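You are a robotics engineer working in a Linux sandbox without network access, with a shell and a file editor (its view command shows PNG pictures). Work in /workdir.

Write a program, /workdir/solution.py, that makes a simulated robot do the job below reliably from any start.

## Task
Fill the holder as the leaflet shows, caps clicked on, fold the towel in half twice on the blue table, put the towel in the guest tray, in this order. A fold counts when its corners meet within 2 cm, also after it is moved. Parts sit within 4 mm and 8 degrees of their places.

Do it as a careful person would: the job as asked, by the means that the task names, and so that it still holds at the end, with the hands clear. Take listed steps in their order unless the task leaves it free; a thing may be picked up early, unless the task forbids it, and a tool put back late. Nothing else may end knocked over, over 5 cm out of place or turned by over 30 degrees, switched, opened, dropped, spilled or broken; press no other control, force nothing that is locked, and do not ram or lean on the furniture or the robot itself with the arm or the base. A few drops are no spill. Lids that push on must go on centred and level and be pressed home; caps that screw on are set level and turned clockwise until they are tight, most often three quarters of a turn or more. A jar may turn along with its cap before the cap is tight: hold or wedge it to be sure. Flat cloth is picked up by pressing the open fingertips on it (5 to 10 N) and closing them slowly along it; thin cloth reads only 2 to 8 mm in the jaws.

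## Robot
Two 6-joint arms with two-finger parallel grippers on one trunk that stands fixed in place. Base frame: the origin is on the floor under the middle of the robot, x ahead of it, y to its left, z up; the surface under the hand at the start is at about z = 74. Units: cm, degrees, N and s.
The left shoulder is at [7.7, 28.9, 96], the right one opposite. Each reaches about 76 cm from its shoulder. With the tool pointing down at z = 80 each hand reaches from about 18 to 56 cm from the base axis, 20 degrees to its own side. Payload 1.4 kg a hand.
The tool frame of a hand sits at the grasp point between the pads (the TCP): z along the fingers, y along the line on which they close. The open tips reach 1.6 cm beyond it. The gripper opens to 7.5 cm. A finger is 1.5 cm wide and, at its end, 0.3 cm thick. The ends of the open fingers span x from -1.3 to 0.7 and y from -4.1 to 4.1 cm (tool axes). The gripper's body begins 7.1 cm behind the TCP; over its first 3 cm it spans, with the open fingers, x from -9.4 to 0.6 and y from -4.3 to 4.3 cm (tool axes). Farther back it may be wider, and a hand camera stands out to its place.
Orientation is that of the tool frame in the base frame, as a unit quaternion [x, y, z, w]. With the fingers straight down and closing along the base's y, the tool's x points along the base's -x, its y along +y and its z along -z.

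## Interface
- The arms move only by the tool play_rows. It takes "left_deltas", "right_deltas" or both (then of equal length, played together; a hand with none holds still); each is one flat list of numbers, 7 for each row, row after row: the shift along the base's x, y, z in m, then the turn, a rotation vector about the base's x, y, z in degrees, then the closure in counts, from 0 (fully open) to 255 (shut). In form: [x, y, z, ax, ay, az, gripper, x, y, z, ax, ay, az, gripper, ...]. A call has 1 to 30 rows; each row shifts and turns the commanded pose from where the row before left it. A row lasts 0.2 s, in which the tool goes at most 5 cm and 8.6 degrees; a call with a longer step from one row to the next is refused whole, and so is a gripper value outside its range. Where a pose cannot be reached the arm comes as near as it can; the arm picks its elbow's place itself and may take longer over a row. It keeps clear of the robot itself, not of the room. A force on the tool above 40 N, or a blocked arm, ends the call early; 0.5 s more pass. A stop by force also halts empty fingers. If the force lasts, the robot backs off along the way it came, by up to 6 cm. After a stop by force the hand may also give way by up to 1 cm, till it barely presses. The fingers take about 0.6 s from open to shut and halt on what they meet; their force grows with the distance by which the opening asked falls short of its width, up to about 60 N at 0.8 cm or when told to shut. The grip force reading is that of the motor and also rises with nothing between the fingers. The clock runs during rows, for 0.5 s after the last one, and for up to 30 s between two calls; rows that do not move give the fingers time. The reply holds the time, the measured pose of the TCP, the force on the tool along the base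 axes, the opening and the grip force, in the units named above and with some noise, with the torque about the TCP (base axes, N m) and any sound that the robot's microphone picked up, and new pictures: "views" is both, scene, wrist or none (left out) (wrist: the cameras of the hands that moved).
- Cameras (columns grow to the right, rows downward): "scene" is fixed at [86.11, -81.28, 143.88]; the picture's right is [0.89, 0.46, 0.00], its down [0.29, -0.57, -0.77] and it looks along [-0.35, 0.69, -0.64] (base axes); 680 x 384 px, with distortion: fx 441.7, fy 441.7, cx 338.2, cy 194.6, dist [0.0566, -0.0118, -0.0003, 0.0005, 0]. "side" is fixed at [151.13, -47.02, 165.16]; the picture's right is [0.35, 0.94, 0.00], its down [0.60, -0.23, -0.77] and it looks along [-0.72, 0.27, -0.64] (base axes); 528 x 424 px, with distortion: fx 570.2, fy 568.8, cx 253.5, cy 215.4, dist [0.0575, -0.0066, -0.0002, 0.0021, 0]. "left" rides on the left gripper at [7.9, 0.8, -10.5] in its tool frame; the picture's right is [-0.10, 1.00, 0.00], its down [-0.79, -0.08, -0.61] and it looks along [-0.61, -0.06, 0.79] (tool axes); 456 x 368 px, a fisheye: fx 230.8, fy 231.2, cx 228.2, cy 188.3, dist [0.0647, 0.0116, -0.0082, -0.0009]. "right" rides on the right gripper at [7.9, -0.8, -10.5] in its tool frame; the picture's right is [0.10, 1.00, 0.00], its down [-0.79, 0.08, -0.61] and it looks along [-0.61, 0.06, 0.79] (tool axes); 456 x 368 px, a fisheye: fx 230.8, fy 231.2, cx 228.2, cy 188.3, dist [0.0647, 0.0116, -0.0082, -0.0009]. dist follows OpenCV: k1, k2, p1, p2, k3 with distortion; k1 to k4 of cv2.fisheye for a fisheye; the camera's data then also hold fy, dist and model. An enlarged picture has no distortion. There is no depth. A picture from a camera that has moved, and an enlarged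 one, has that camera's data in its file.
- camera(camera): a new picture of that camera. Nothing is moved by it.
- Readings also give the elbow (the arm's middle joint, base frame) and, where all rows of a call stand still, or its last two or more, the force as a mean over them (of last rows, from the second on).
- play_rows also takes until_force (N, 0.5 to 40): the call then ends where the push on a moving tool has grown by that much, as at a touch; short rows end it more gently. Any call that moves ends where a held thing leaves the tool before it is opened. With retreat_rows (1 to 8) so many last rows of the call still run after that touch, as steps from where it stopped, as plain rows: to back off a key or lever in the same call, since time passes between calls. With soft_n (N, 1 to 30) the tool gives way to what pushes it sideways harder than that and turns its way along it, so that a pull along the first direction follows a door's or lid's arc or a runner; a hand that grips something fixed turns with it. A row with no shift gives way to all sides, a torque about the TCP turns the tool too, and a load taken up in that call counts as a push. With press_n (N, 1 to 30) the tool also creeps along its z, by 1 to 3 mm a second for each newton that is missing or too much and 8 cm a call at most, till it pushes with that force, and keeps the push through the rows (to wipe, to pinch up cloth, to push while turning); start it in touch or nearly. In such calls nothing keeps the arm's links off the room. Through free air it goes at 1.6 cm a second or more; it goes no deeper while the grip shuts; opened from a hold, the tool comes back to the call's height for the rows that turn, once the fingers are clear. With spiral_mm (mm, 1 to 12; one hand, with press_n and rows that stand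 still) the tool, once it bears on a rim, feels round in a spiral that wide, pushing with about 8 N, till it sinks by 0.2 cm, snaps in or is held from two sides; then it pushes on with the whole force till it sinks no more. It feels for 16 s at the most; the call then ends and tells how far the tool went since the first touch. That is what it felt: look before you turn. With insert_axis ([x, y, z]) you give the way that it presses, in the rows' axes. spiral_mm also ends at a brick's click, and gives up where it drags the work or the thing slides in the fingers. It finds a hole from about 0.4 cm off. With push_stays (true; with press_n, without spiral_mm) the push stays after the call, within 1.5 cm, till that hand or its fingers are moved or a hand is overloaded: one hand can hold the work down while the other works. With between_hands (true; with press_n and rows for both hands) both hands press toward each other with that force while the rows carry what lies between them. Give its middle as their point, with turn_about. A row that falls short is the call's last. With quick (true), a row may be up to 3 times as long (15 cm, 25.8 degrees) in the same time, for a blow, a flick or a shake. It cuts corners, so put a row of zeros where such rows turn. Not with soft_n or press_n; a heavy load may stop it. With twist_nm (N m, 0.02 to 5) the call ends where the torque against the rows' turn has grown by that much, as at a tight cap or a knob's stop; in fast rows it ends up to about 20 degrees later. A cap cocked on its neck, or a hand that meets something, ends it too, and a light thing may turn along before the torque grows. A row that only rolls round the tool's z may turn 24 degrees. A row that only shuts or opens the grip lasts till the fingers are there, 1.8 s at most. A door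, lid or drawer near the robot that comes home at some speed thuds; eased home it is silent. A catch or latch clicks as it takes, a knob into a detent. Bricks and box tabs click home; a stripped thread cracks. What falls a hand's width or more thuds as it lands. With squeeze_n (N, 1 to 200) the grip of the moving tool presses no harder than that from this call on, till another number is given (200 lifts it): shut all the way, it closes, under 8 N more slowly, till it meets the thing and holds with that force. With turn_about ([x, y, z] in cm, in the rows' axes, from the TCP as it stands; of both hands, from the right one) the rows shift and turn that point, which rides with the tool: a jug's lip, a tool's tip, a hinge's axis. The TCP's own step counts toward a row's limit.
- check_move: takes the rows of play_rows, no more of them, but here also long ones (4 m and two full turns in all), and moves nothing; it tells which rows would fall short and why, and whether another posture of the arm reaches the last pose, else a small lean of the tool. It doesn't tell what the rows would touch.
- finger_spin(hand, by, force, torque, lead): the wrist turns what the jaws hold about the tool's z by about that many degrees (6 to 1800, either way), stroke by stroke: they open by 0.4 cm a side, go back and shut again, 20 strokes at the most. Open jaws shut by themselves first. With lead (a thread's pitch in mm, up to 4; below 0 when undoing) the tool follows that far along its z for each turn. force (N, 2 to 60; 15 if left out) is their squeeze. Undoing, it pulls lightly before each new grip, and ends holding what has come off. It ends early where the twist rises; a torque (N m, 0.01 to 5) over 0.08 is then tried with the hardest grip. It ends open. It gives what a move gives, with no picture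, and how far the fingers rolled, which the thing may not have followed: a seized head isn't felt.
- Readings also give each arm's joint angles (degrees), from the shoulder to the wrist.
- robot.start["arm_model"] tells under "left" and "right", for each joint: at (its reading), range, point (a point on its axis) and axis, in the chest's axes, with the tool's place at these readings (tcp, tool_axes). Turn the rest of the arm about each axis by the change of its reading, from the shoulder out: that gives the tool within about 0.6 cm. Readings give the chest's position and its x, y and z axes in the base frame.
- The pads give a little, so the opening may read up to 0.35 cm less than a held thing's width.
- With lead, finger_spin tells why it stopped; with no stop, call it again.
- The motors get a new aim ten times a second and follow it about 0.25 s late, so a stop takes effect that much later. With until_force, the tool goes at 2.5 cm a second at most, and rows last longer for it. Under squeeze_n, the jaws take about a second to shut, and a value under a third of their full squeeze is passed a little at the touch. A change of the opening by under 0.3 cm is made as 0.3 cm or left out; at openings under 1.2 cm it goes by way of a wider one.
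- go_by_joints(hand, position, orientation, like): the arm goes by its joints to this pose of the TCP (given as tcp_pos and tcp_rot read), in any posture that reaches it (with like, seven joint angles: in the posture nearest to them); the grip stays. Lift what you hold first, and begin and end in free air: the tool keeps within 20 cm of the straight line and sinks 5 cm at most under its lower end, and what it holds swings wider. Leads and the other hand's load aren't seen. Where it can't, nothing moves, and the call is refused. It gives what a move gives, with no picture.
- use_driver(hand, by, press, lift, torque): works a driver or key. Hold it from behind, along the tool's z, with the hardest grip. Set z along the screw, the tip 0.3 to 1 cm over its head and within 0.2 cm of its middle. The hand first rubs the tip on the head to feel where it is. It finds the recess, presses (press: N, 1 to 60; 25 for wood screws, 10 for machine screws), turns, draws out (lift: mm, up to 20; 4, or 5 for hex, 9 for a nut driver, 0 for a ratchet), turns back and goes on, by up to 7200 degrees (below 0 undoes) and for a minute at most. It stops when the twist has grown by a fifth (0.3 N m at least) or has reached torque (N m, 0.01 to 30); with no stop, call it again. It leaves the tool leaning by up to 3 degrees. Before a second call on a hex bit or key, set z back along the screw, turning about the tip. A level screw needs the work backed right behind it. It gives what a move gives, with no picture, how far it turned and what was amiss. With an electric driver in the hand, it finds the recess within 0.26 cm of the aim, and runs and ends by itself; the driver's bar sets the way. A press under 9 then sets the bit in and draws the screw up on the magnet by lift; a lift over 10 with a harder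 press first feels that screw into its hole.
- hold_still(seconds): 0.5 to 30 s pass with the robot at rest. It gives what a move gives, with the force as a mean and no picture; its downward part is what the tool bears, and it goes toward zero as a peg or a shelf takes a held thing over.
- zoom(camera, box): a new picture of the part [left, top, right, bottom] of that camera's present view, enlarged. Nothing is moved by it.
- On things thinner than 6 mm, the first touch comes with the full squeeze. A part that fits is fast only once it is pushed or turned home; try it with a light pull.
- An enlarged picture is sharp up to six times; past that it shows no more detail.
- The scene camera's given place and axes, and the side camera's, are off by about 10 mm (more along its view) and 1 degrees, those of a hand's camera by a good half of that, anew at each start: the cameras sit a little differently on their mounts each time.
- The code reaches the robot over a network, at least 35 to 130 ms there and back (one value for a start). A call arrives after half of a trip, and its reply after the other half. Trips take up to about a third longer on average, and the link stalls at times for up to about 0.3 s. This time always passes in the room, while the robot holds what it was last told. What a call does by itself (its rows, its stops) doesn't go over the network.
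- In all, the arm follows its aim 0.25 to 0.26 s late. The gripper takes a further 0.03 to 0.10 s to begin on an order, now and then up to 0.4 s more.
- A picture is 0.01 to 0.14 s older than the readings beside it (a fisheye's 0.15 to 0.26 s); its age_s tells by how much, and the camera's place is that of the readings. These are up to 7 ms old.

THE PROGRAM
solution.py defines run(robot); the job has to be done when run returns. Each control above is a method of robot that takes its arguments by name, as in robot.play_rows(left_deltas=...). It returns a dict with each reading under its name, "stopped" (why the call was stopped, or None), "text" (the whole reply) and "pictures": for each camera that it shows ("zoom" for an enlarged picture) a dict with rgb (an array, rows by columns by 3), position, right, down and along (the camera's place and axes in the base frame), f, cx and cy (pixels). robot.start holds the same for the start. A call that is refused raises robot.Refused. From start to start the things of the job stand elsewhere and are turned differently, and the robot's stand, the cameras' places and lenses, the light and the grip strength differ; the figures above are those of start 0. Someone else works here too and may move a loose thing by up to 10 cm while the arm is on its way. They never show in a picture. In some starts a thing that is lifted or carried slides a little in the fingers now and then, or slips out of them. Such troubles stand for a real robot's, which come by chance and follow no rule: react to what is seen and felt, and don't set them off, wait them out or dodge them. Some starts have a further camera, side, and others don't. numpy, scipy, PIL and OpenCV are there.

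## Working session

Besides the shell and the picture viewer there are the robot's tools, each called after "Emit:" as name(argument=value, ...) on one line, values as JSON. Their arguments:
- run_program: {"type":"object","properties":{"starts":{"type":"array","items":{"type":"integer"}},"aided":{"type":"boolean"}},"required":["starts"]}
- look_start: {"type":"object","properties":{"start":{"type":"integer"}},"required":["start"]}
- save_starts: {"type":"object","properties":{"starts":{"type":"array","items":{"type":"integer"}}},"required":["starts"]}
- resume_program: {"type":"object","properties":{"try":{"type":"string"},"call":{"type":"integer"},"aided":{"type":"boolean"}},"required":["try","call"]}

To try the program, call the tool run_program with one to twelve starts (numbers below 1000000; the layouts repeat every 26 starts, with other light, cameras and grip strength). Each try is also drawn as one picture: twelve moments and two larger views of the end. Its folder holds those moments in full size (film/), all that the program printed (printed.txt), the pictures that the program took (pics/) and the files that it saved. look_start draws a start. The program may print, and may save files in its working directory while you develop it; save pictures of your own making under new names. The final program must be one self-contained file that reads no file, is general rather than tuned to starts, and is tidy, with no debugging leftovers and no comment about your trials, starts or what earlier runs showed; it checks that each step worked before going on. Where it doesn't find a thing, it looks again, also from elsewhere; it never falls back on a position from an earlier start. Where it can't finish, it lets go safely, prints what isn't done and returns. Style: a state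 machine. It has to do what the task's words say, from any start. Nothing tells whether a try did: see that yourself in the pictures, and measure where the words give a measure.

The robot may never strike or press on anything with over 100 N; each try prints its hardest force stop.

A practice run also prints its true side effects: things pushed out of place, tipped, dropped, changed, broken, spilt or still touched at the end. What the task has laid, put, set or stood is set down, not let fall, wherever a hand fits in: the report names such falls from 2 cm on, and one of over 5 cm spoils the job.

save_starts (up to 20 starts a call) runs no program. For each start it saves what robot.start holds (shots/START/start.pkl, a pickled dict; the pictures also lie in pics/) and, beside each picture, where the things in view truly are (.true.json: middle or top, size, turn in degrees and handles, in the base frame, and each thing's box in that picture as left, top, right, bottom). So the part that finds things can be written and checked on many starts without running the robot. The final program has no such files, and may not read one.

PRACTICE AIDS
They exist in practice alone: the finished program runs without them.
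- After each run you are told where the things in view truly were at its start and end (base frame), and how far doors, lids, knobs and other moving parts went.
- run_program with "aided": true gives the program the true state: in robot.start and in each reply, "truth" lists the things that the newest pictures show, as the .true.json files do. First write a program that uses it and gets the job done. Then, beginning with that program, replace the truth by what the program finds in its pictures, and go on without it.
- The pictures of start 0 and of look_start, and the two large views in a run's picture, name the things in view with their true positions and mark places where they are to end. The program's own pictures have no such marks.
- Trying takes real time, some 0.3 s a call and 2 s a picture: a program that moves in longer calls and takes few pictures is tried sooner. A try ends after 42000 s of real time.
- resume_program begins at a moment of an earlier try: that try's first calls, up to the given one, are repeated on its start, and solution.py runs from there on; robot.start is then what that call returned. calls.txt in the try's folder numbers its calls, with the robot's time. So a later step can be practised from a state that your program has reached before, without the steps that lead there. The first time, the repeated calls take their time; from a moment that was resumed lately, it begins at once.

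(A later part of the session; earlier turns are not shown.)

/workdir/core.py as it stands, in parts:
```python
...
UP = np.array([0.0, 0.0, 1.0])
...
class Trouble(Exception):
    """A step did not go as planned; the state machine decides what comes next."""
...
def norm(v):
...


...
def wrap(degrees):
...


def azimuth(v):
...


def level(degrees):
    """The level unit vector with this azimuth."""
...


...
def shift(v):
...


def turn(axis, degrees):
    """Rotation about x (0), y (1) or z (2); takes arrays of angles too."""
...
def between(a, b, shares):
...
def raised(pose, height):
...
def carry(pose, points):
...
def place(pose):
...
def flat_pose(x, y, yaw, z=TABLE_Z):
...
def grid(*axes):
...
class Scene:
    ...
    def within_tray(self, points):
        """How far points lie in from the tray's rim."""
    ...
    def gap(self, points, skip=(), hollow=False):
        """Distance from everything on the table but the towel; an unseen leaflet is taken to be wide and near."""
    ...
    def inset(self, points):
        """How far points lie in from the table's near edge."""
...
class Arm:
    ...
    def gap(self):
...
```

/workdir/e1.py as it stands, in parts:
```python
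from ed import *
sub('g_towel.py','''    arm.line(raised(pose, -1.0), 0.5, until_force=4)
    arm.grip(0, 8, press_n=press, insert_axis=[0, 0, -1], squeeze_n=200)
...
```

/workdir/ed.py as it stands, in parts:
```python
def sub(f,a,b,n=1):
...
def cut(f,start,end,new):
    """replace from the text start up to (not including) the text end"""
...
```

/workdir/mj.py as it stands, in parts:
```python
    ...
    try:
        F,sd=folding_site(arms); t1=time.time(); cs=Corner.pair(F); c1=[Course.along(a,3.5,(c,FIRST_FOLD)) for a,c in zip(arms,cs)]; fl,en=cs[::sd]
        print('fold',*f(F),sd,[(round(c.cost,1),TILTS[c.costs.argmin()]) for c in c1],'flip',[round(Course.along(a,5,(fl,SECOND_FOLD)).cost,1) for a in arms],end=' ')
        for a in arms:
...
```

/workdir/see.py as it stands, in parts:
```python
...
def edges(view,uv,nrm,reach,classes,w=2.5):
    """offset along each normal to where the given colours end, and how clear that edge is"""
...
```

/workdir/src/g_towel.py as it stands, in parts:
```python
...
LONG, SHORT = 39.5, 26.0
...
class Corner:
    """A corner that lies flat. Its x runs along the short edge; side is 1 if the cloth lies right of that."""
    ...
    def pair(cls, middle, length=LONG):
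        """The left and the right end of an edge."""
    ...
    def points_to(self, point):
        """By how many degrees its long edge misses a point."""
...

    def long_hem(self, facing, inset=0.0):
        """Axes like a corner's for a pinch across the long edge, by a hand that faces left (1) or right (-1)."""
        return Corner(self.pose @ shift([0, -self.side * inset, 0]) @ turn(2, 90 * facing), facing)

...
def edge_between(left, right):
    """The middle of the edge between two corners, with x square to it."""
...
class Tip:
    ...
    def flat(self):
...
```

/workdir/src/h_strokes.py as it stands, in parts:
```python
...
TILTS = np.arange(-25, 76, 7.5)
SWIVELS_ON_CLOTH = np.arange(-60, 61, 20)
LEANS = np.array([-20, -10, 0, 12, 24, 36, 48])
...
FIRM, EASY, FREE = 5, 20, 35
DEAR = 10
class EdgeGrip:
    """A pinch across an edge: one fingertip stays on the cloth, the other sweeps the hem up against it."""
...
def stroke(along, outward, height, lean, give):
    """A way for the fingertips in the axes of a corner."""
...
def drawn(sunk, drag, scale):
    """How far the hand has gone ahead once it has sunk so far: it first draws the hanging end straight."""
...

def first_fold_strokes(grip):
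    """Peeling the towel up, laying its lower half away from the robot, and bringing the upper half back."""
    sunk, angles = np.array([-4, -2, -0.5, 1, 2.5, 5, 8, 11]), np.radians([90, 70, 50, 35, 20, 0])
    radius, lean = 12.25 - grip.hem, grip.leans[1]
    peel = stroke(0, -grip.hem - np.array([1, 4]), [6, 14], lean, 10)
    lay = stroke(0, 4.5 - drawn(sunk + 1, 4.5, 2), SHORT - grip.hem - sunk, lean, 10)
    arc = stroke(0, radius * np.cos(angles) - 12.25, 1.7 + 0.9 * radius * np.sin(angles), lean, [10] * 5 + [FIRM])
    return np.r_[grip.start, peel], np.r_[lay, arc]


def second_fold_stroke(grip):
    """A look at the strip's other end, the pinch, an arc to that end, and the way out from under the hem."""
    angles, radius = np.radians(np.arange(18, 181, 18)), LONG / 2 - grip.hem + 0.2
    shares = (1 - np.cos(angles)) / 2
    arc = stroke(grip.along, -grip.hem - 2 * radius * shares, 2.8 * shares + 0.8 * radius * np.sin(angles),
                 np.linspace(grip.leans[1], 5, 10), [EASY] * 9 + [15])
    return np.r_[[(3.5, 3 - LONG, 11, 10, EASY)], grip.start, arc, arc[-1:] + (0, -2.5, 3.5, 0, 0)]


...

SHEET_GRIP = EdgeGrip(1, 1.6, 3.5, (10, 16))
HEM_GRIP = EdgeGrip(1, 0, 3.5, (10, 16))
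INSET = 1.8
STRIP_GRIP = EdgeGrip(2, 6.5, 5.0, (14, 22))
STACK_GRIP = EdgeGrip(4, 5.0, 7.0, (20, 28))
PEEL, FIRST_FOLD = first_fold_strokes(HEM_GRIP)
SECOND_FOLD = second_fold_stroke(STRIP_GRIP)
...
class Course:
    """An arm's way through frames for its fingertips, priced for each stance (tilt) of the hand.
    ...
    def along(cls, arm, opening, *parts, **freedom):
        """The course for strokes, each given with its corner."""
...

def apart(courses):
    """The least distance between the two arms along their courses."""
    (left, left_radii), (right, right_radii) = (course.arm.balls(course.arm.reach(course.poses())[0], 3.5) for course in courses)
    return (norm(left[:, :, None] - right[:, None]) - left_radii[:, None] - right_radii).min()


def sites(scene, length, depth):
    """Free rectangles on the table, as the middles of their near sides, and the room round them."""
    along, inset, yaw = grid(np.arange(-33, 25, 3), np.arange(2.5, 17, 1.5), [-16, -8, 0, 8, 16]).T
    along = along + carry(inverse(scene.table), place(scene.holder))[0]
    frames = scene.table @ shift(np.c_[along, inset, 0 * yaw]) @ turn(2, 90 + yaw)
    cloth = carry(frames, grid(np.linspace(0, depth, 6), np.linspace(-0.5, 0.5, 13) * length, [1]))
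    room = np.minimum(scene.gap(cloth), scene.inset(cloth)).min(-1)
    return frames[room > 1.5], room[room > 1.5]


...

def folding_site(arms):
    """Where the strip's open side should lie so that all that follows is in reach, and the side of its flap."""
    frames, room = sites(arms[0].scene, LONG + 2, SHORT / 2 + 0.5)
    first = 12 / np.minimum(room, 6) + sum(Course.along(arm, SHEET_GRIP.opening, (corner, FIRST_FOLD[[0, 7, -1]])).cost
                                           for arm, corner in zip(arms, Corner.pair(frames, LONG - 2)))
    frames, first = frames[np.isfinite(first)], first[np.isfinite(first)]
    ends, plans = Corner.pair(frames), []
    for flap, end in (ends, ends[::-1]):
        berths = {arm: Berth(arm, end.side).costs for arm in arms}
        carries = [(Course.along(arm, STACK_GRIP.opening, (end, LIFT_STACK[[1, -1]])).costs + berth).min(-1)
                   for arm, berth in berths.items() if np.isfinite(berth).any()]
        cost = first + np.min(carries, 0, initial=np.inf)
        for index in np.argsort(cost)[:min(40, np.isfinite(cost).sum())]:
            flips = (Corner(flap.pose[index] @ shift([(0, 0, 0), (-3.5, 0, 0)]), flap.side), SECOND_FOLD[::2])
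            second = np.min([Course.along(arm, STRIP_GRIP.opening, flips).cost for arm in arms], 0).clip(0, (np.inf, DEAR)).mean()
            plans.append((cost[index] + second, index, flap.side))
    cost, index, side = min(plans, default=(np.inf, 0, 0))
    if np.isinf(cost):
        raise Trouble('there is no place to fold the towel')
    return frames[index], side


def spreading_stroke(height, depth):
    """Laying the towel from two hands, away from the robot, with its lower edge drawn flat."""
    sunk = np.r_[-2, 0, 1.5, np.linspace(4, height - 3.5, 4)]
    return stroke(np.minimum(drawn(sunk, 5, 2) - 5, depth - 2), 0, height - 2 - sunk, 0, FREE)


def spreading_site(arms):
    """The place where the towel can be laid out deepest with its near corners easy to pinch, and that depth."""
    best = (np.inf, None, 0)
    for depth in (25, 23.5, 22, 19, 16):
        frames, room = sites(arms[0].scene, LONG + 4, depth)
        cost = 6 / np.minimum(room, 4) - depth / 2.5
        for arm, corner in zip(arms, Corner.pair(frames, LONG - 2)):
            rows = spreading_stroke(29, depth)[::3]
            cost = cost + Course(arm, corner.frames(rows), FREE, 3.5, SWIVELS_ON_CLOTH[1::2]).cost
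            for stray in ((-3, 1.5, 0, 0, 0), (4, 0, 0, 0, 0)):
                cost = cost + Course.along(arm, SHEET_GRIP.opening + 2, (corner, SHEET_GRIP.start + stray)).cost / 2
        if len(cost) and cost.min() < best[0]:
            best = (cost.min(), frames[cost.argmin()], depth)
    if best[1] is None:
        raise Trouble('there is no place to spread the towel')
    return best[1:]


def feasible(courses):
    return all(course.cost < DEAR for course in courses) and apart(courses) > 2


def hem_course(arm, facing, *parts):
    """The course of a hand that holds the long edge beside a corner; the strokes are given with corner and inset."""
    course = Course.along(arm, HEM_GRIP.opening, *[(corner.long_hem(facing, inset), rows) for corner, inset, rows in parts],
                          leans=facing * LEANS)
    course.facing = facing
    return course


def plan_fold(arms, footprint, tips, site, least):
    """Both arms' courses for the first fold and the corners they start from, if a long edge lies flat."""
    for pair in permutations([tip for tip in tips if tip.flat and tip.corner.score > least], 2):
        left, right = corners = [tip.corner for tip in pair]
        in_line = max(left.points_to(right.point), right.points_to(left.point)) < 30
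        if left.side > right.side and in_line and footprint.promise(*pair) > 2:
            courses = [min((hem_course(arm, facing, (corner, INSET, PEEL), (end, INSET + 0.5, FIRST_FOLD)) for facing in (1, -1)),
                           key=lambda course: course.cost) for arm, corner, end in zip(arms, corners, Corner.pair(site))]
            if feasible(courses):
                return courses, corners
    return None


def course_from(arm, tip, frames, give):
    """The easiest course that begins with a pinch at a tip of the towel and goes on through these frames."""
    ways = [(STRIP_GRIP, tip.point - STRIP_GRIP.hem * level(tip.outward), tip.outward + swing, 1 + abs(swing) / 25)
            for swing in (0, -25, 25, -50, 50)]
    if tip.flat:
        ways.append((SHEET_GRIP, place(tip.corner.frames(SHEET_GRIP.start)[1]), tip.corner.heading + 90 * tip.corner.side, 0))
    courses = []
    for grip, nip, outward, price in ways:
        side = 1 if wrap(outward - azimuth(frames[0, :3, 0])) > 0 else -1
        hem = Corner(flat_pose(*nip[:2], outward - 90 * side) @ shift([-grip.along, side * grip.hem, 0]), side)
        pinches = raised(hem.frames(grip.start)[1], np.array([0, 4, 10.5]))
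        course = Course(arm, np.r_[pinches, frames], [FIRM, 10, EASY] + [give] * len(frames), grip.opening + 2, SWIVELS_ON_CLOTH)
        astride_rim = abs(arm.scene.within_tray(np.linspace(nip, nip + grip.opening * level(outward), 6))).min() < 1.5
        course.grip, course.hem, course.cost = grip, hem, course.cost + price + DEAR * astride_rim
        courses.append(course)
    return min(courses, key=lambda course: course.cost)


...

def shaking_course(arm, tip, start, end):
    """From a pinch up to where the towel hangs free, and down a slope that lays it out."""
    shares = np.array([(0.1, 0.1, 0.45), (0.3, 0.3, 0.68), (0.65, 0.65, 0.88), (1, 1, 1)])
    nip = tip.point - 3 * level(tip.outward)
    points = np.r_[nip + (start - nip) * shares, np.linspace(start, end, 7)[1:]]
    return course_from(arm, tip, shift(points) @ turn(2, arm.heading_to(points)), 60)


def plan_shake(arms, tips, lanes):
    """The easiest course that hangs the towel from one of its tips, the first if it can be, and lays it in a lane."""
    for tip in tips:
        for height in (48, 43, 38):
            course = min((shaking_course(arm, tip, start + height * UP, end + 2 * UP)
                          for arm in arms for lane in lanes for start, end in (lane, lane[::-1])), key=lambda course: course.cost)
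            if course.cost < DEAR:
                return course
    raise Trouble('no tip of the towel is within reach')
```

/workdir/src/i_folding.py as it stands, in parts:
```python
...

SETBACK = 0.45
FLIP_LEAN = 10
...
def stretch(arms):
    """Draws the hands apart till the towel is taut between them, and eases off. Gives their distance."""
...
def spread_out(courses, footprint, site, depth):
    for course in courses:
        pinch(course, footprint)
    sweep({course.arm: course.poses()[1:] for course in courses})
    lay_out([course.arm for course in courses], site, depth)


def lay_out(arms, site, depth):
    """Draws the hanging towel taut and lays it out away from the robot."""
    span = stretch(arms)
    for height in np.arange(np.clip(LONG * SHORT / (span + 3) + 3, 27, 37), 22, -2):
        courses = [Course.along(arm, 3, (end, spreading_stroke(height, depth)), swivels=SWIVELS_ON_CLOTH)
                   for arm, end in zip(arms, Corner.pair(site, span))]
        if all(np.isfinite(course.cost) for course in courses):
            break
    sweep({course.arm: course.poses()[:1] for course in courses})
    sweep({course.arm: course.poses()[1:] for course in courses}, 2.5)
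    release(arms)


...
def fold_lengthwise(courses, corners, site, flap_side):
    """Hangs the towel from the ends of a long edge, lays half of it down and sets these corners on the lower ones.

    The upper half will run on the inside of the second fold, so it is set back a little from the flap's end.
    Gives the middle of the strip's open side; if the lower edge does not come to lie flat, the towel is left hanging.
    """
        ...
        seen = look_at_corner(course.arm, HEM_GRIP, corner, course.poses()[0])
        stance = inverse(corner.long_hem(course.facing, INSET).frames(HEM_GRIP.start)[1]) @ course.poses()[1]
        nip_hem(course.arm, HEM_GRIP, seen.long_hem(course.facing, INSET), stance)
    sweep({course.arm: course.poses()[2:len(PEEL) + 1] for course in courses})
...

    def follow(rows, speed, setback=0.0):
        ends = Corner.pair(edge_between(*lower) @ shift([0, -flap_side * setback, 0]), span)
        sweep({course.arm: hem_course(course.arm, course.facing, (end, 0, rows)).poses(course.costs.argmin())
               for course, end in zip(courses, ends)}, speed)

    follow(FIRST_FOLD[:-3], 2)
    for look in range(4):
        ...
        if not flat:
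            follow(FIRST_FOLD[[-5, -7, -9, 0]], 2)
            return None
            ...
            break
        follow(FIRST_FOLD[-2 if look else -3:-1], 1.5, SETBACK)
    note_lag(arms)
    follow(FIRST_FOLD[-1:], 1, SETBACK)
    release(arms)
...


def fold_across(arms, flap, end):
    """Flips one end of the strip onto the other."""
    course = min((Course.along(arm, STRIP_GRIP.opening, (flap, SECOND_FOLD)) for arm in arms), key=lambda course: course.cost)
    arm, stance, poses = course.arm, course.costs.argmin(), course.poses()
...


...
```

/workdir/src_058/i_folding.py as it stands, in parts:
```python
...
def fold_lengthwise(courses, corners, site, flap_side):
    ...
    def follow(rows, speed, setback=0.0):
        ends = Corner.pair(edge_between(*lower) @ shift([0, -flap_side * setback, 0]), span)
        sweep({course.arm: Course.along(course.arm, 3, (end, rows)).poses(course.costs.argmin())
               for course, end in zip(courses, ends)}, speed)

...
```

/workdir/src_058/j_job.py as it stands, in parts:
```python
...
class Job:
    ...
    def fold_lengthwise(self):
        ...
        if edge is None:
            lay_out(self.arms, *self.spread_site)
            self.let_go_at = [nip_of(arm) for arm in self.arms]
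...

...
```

View /workdir/v/a.png

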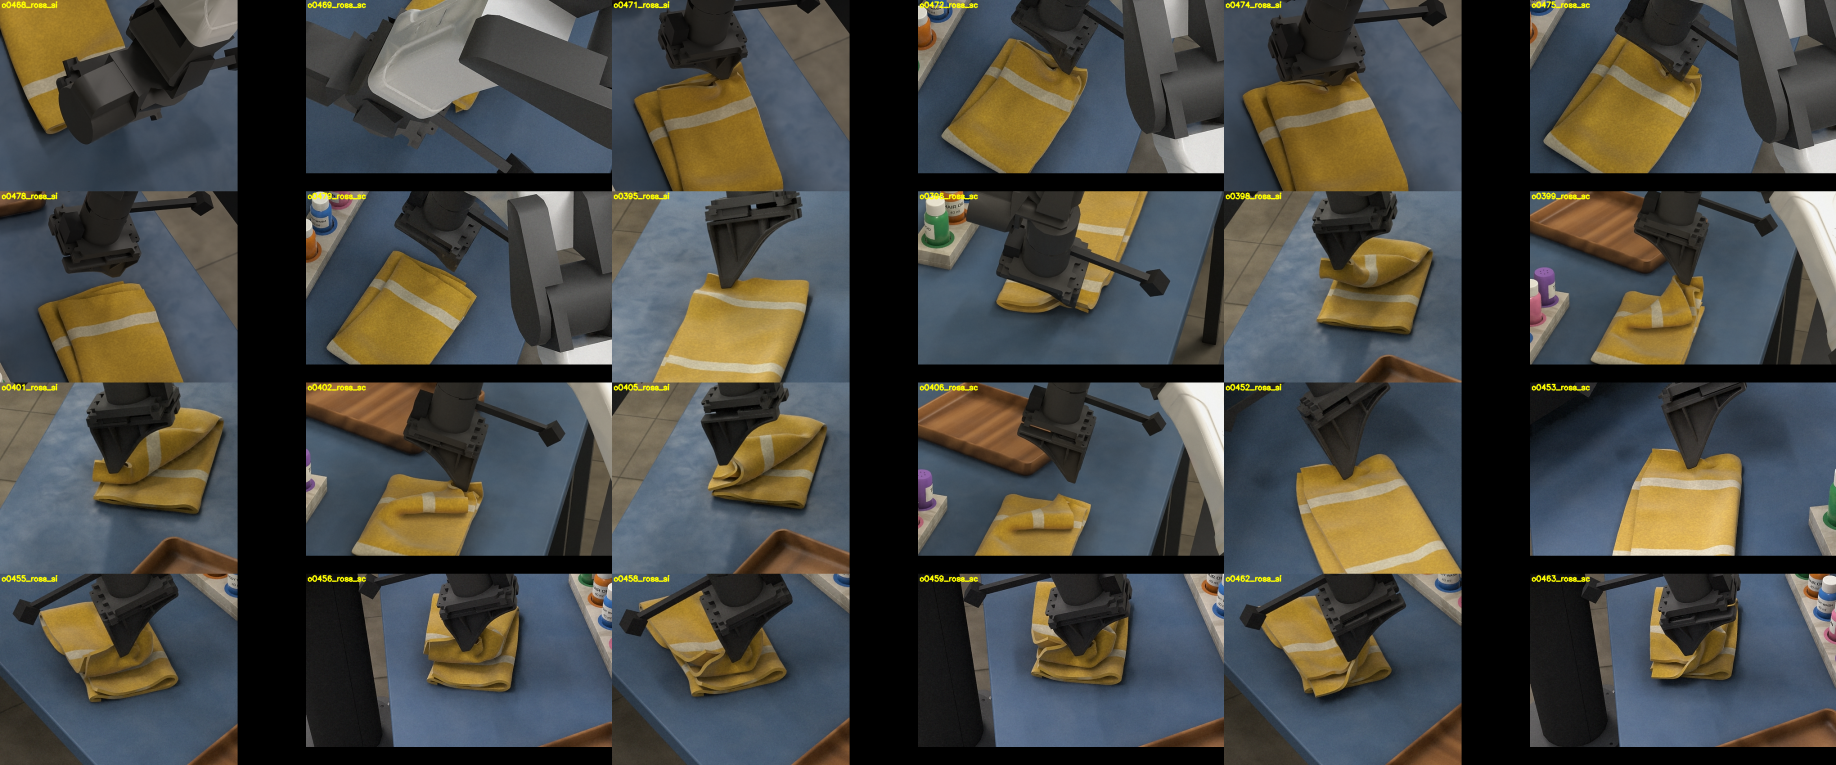

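```bash
cd /workdir && python - <<'E'
from ed import *
cut('h_strokes.py','def first_fold_strokes','def second_fold_stroke','''def first_fold_strokes(grip):
    """Peeling the towel up, laying its lower half away from the robot, and bringing the upper half back."""
    sunk, angles = np.array([-4, -2, -0.5, 1, 2.5, 5, 8, 11]), np.radians([90, 70, 55, 35, 20, 0])
    radius, lean = 12.25 - grip.hem, grip.leans[1]
    peel = stroke(0, -grip.hem - np.array([1, 4]), [6, 14], lean, 10)
    lay = stroke(0, -np.minimum(drawn(sunk + 1, 4.5, 2), 14.5), SHORT - grip.hem - sunk, lean, 10)
    arc = stroke(0, radius * np.cos(angles) - 12.25, 1.7 + 0.9 * radius * np.sin(angles), lean, [10] * 5 + [FIRM])
    return np.r_[grip.start, peel], np.r_[lay, arc]


''')
cut('h_strokes.py','def hem_course','def plan_fold','')
sub('h_strokes.py','def apart(courses):','''def hem_course(arm, facing, *parts, leans=LEANS):
    """The course of a hand that holds the long edge beside a corner; each stroke is given with its corner."""
    course = Course.along(arm, HEM_GRIP.opening, *[(corner.long_hem(facing), rows) for corner, rows in parts], leans=facing * leans)
    course.facing = facing
    return course


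def hanging_course(arm, facing, frames, give=FREE, pinches=np.empty((0, 4, 4)), opening=3.0):
    """A course on which the towel hangs from a hand that faces left (1), right (-1) or about ahead (0)."""
    freedom = dict(leans=facing * LEANS) if facing else dict(swivels=SWIVELS_ON_CLOTH)
    gives = [FIRM, 10, EASY][:len(pinches)] + [EASY if facing else give] * len(frames)
    course = Course(arm, np.r_[pinches, frames @ turn(2, 90 * facing) @ turn(0, -12 * facing)], gives, opening, **freedom)
    course.facing = facing
    return course


def cheapest(courses):
    return min(courses, key=lambda course: course.cost)


def apart(courses):''')
sub('g_towel.py','def long_hem(self, facing, inset=0.0):','def long_hem(self, facing):')
sub('g_towel.py','-self.side * inset, 0]','-self.side * INSET, 0]')
sub('g_towel.py','BANDS = ','# How far from a corner the long edge is pinched.\nINSET = 1.8\nBANDS = ')
sub('h_strokes.py','\nINSET = 1.8','')
sub('h_strokes.py',"np.arange(2.5, 17, 1.5)","np.arange(4, 17, 1.5)")
cut('h_strokes.py','    first = 12 / np.minimum(room, 6)','    frames, first = frames[np','''    first = 12 / np.minimum(room, 6) + hem_costs(arms, frames, FIRST_FOLD[[-1]])
    near = first < first.min() + DEAR
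    frames, first = frames[near], 12 / np.minimum(room[near], 6) + hem_costs(arms, frames[near], FIRST_FOLD[[0, 7, -1]])
''')
sub('h_strokes.py','def folding_site','''def hem_costs(arms, edges, rows, leans=LEANS[2::2]):
    """What a stroke costs both arms from the ends of each of these long edges."""
    return sum(np.min([hem_course(arm, facing, (corner, rows), leans=leans).cost for facing in (1, -1)], 0)
               for arm, corner in zip(arms, Corner.pair(edges)))


def folding_site''')
sub('h_strokes.py','(-3.5, 0, 0)]','(-2, 0, 0)]')
cut('h_strokes.py','def spreading_stroke','def feasible','''def spreading_stroke(height, depth):
    """Laying the towel from two hands, away from the robot, with its lower edge drawn flat."""
    sunk = np.r_[-2, 0, 1.5, np.linspace(4, height - 4.5, 4)]
    return stroke(np.minimum(drawn(sunk, 6, 2) - 1.5, depth - 2), 0, height - 2 - sunk, 0, FREE)


def spreading_site(arms):
    """The place where the towel can be laid out deepest with its near corners easy to pinch, and that depth."""
    scene, (frames, _) = arms[0].scene, sites(arms[0].scene, LONG + 4, 16)
    pinches = sum(hem_costs(arms, frames @ shift(stray), PEEL[:2], LEANS[2:3]) for stray in ((-2, 1, 0), (3, -1, 0))) / 2
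    near = pinches < pinches.min() + DEAR
    frames, pinches, plans = frames[near], pinches[near], []
    for depth in (26, 24, 22, 19, 16):
        room = room_round(scene, frames, LONG + 4, depth)
        for index in np.flatnonzero(room > 1.5):
            plans.append((pinches[index] + 6 / min(room[index], 4) - depth / 2.5, index, depth))
    for _, index, depth in sorted(plans):
        strokes = [corner.frames(spreading_stroke(29, depth)) for corner in Corner.pair(frames[index], LONG - 2)]
        if all(hanging_course(arm, 0, way).cost < 5 for arm, way in zip(arms, strokes)):
            return frames[index], depth
    raise Trouble('there is no place to spread the towel')


''')
cut('h_strokes.py','    cloth = carry(frames, grid(np.linspace(0, depth, 6)','    return frames[room > 1.5]','    room = room_round(scene, frames, length, depth)\n')
sub('h_strokes.py','def sites(','''def room_round(scene, frames, length, depth):
    cloth = carry(frames, grid(np.linspace(0, depth, 6), np.linspace(-0.5, 0.5, 13) * length, [1]))
    return np.minimum(scene.gap(cloth), scene.inset(cloth) - 1.5).min(-1)


def sites(''')
cut('h_strokes.py','            courses = [min((hem_course','            if feasible(courses)','''            courses = [cheapest(hem_course(arm, facing, (corner, PEEL), (end, FIRST_FOLD)) for facing in (1, -1))
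                       for arm, corner, end in zip(arms, corners, Corner.pair(site))]
''')
cut('h_strokes.py','def course_from','def shaking_course','''def course_from(arm, tip, frames, give, other=None):
    """The easiest course that begins with a pinch at a tip of the towel and goes on through these frames.

    The towel hangs smoothest from a pinch across the edge that leads to the other hand's tip.
    """
    def side_for(heading):
        return 1 if wrap(heading - azimuth(frames[0, :3, 0])) > 0 else -1

    def way(grip, nip, outward, price):
        side = side_for(outward)
        return grip, Corner(flat_pose(*nip[:2], outward - 90 * side) @ shift([-grip.along, side * grip.hem, 0]), side), 0, price

    corner = tip.corner
    ways = [way(STRIP_GRIP, tip.point - STRIP_GRIP.hem * level(tip.outward), tip.outward + swing, 2 + abs(swing) / 25)
            for swing in (0, -25, 25, -50, 50)]
    if tip.flat:
        ways.append(way(SHEET_GRIP, place(corner.frames(SHEET_GRIP.start)[1]), corner.heading + 90 * corner.side, 1.5))
    if tip.flat and other and corner.points_to(other.point) < 20:
        ways += [(HEM_GRIP, hem, side_for(hem.heading), -1) for hem in map(corner.long_hem, (1, -1))]
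    courses = []
    for grip, hem, facing, price in ways:
        pinches = raised(hem.frames(grip.start)[1], np.array([0, 4, 10.5]))
        course = hanging_course(arm, facing, frames, give, pinches, grip.opening + 2)
        fingers = place(hem.frames(stroke(grip.along, np.linspace(-grip.hem, grip.CLEAR, 6), 0, 0, 0)))
        astride_rim = abs(arm.scene.within_tray(fingers)).min() < 1.5
        course.grip, course.hem, course.cost = grip, hem, course.cost + price + DEAR * astride_rim
        courses.append(course)
    return cheapest(courses)


def plan_spread(arms, tips, site):
    """Both arms' courses from a pinch at two tips of the towel to where it hangs over the site."""
    tips = sorted(tips, key=lambda tip: -tip.point @ site[:3, 1])
    middles = raised(between(edge_between(*tips), site @ shift([-1.5, 0, 0]), [0.1, 0.3, 0.55, 0.8, 1]),
                     np.array([17, 23, 27, 29, 29]))
    ends = Corner.pair(middles, norm(tips[0].point - tips[1].point) - 8)
    courses = [course_from(arm, tip, end.pose, FREE, other) for arm, tip, other, end in zip(arms, tips, tips[::-1], ends)]
    return courses if feasible(courses) else None


''')
cut('h_strokes.py','            course = min((shaking_course','            if course.cost < DEAR','''            course = cheapest(shaking_course(arm, tip, start + height * UP, end + 2 * UP)
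                              for arm in arms for lane in lanes for start, end in (lane, lane[::-1]))
''')
sub('h_strokes.py','SHEET_GRIP = EdgeGrip(1, 1.6, 3.5, (10, 16))','SHEET_GRIP = EdgeGrip(1, 2.0, 4.2, (9, 15))')
sub('i_folding.py','lay_out([course.arm for course in courses], site, depth)','lay_out(courses, site, depth)')
cut('i_folding.py','def lay_out','        if all(np.isfinite(course.cost)','''def lay_out(holds, site, depth):
    """Draws the towel taut as it hangs at the end of these courses, and lays it out away from the robot."""
    arms = [hold.arm for hold in holds]
    span = stretch(arms)
    for height in np.arange(np.clip(LONG * SHORT / (span + 3) + 3, 27, 37), 22, -2):
        courses = [hanging_course(hold.arm, hold.facing, end.frames(spreading_stroke(height, depth)))
                   for hold, end in zip(holds, Corner.pair(site, span))]
''')
sub('i_folding.py','corner.long_hem(course.facing, INSET)','corner.long_hem(course.facing)')
sub('i_folding.py','seen.long_hem(course.facing, INSET)','seen.long_hem(course.facing)')
sub('i_folding.py','(end, 0, rows)','(end, rows)')
sub('i_folding.py','-flap_side * setback, 0]), span)','-flap_side * setback, 0]), span + 2 * INSET)')
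sub('i_folding.py','follow(FIRST_FOLD[:-3], 2)','follow(FIRST_FOLD[:-4], 2)')
sub('i_folding.py','FIRST_FOLD[[-5, -7, -9, 0]]','FIRST_FOLD[[-7, -9, 0]]')
sub('i_folding.py','''        follow(FIRST_FOLD[-2 if look else -3:-1], 1.5, SETBACK)
''','''        follow(FIRST_FOLD[[-4]], 1.5, SETBACK)
    follow(FIRST_FOLD[-3:-1], 1.5, SETBACK)
''')
sub('i_folding.py','SETBACK = 0.45','SETBACK = 0.7')
sub('i_folding.py','course = min((Course.along(arm, STRIP_GRIP.opening, (flap, SECOND_FOLD)) for arm in arms), key=lambda course: course.cost)','course = cheapest(Course.along(arm, STRIP_GRIP.opening, (flap, SECOND_FOLD)) for arm in arms)')
sub('j_job.py','lay_out(self.arms, *self.spread_site)','lay_out(plan[0], *self.spread_site)')
sub('/workdir/mj.py',"c1=[Course.along(a,3.5,(c,FIRST_FOLD)) for a,c in zip(arms,cs)]","c1=[cheapest(hem_course(a,g,(c,FIRST_FOLD)) for g in (1,-1)) for a,c in zip(arms,cs)]; c0=[cheapest(hem_course(a,g,(p,PEEL),(c,FIRST_FOLD)) for g in (1,-1)) for a,p,c in zip(arms,Corner.pair(S),cs)]; print([round(c.cost,1) for c in c0],feasible(c0),end=' ')")
sub('/workdir/mj.py',"(round(c.cost,1),TILTS[c.costs.argmin()]) for c in c1","(round(c.cost,1),c.facing) for c in c1")
E
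time ./mjall | sed 's/array//g; s/  */ /g'
```

```text
0 spread un [ -6. -30.] 0 22 [2.2, 1.3] True fold [40. -7.] un [ -9. -25.5] -8 1 [(1.2, -1), (1.3, -1)] flip [inf, 1.4] r 6.8 35.0 12s
1 spread un [-30. -31.5] 0 24 [1.2, 1.1] True fold [32. 10.] un [-12. -27.] 0 1 [(1.1, -1), (1.1, 1)] flip [1.2, inf] l 12.5 50.0 r 2.4 12.5 15s
2 spread un [ -9. -31.5] 0 24 [1.1, 1.4] True fold [32. 27.] un [ -9. -27.] 0 1 [(1.1, 1), (1.4, 1)] flip [1.1, inf] l 2.9 12.5 r 4.7 35.0 11s
3 spread un [-33. -31.5] 0 24 [1.2, 1.1] True fold [37. 8.] un [-15. -27.] 0 1 [(1.1, -1), (1.1, 1)] flip [1.5, inf] r 2.7 12.5 14s
4 spread un [-18. -25.5] -16 19 [2.2, 2.1] True fold [25. 32.] un [-12. -24.] -16 1 [(1.4, 1), (2.1, 1)] flip [1.2, inf] l 4.2 35.0 13s
5 spread un [-12. -31.5] 0 24 [1.1, 1.1] True fold [32. 9.] un [-21. -27.] 0 1 [(1.1, -1), (1.1, 1)] flip [1.2, inf] r 2.4 12.5 13s
6 spread un [-12. -31.5] 0 24 [1.1, 1.1] True fold [32. 9.] un [-21. -27.] 0 1 [(1.1, -1), (1.1, 1)] flip [1.2, inf] r 2.4 12.5 16s
7 spread un [ -6. -30.] 0 19 [1.5, 1.9] True fold [37. 20.] un [-15. -24.] -16 1 [(1.1, -1), (1.9, 1)] flip [1.2, inf] r 16.2 42.5 15s
8 spread un [-15. -31.5] 0 24 [1.6, 1.4] True fold [43. 9.] un [ -9. -25.5] 0 1 [(1.7, 1), (1.4, 1)] flip [1.9, inf] l 5.5 42.5 r 2.9 5.0 11s
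9 spread un [-21. -31.5] 0 24 [1.1, 1.1] True fold [37. 9.] un [ -6. -27.] 0 1 [(1.1, 1), (1.1, 1)] flip [1.4, inf] l 14.4 50.0 r 2.5 12.5 16s
10 spread un [-30. -31.5] 0 24 [1.2, 1.1] True fold [32. 10.] un [-12. -27.] 0 1 [(1.1, -1), (1.1, 1)] flip [1.2, inf] r 2.4 12.5 16s
11 spread un [ -3. -30.] 0 22 [2.5, 1.6] True fold [41. -0.] un [ -3. -25.5] 0 1 [(1.2, -1), (1.7, -1)] flip [inf, 1.6] r 6.9 35.0 12s
12 spread un [-12. -31.5] 0 24 [1.1, 1.1] True fold [32. 9.] un [-21. -27.] 0 1 [(1.1, -1), (1.1, 1)] flip [1.2, inf] r 2.4 12.5 12s
13 spread un [-30. -31.5] 0 24 [1.2, 1.1] True fold [32. 10.] un [-12. -27.] 0 1 [(1.1, -1), (1.1, 1)] flip [1.2, inf] r 2.4 12.5 18s
14 spread un [ -3. -31.5] 0 24 [1.5, 1.6] True fold [41. -3.] un [ -6. -27.] 0 1 [(1.2, -1), (1.7, -1)] flip [inf, 1.5] r 6.4 35.0 12s
15 spread un [ -3. -30.] 0 22 [3.1, 1.3] True fold [38. -3.] un [ -3. -24.] -8 1 [(1.2, -1), (1.3, -1)] flip [inf, 1.6] r 5.5 35.0 12s
16 spread un [ -3. -31.5] 0 24 [1.5, 1.3] True fold [40. -7.] un [ -9. -25.5] -8 1 [(1.2, -1), (1.3, -1)] flip [inf, 1.4] r 8.4 35.0 11s
17 spread un [ -3. -30.] 0 22 [3.5, 1.2] True fold [38. -7.] un [ -0. -27.] -8 1 [(1.2, -1), (1.3, -1)] flip [inf, 1.3] r 5.6 35.0 10s
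18 spread un [-21. -24.] 0 16 [1.2, 1.1] True fold [25. 17.] un [ -9. -24.] 0 1 [(1.2, 1), (1.1, 1)] flip [1.2, inf] l 6.8 12.5 r 3.2 5.0 11s
19 spread un [-33. -27.] -8 22 [1.2, 1.2] True fold [30. 8.] un [-15. -24.] 0 1 [(1.1, -1), (1.1, 1)] flip [1.2, inf] l 10.4 42.5 r 2.4 12.5 14s
20 spread un [-30. -31.5] 0 24 [1.2, 1.1] True fold [32. 10.] un [-12. -27.] 0 1 [(1.1, -1), (1.1, 1)] flip [1.2, inf] r 2.5 12.5 17s
21 spread un [-33. -27.] -8 22 [1.2, 1.2] True fold [30. 8.] un [-15. -24.] 0 1 [(1.1, -1), (1.1, 1)] flip [1.2, inf] r 2.4 12.5 16s
22 spread un [-33. -25.5] 16 22 [1.7, 1.2] True fold [25. 7.] un [ -9. -24.] 0 1 [(1.2, -1), (1.1, 1)] flip [1.3, inf] r 2.6 5.0 11s
23 spread un [-21. -31.5] 0 24 [1.2, 1.1] True fold [32. 8.] un [ -0. -27.] 0 1 [(1.1, -1), (1.1, 1)] flip [1.3, inf] r 2.8 5.0 17s
24 spread un [-33. -25.5] 16 22 [1.7, 1.2] True fold [25. 7.] un [ -9. -24.] 0 1 [(1.2, -1), (1.1, 1)] flip [1.3, inf] r 3.1 -2.5 11s
25 spread un [-33. -27.] -8 22 [1.1, 1.2] True fold [30. 11.] un [-18. -24.] -8 1 [(1.1, 1), (1.1, 1)] flip [1.1, inf] r 2.9 5.0 13s
real	3m29.119s
user	6m14.340s
sys	0m16.840s
```

```bash
cd /workdir && ls && wc -l src/*.py
```

```text
FILM
__pycache__
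base.py
build.py
cal1.py
cal2.py
cal_obs.pkl
colstat.py
core.py
cs.py
dev.py
e1.py
ed.py
f1.py
f2.py
ft.py
ft2.py
go1
hdr.py
lay.py
lg
lk.py
log.txt
lw
map.py
mj.py
mjall
mock.py
mont.py
ms.py
mv.py
old_g_towel.py
p1.py
p10.py
p11.py
p12.py
p13.py
p2.py
p3.py
p4.py
p5.py
p6.py
p7.py
p8.py
p9.py
pf.py
pics
q1.py
q2.py
q3.py
q4.py
resume.txt
rp.py
runs
s1.py
s10.py
s11.py
s12.py
s13.py
s14.py
s15.py
s16.py
s17.py
s18.py
s19.py
s2.py
s20.py
s21.py
s22.py
s23.py
s24.py
s3.py
s4.py
s5.py
s6.py
s7.py
s8.py
s9.py
see.py
sh1
shots
solution.py
src
src_016
src_058
st.py
start0
t1.py
t2.py
tb.py
tb2.py
tb3.py
tl
tr.py
tw.py
v
variants.txt
vw.py
wh.py
x1.py
x_fold1.py
x_transfer.py
xh.py
xv.py
   198 src/a_geometry.py
   421 src/b_vision.py
   172 src/c_calibration.py
   460 src/d_scene.py
   299 src/e_arm.py
   327 src/f_holder.py
   194 src/g_towel.py
   313 src/h_strokes.py
   241 src/i_folding.py
   272 src/j_job.py
  2897 total
```

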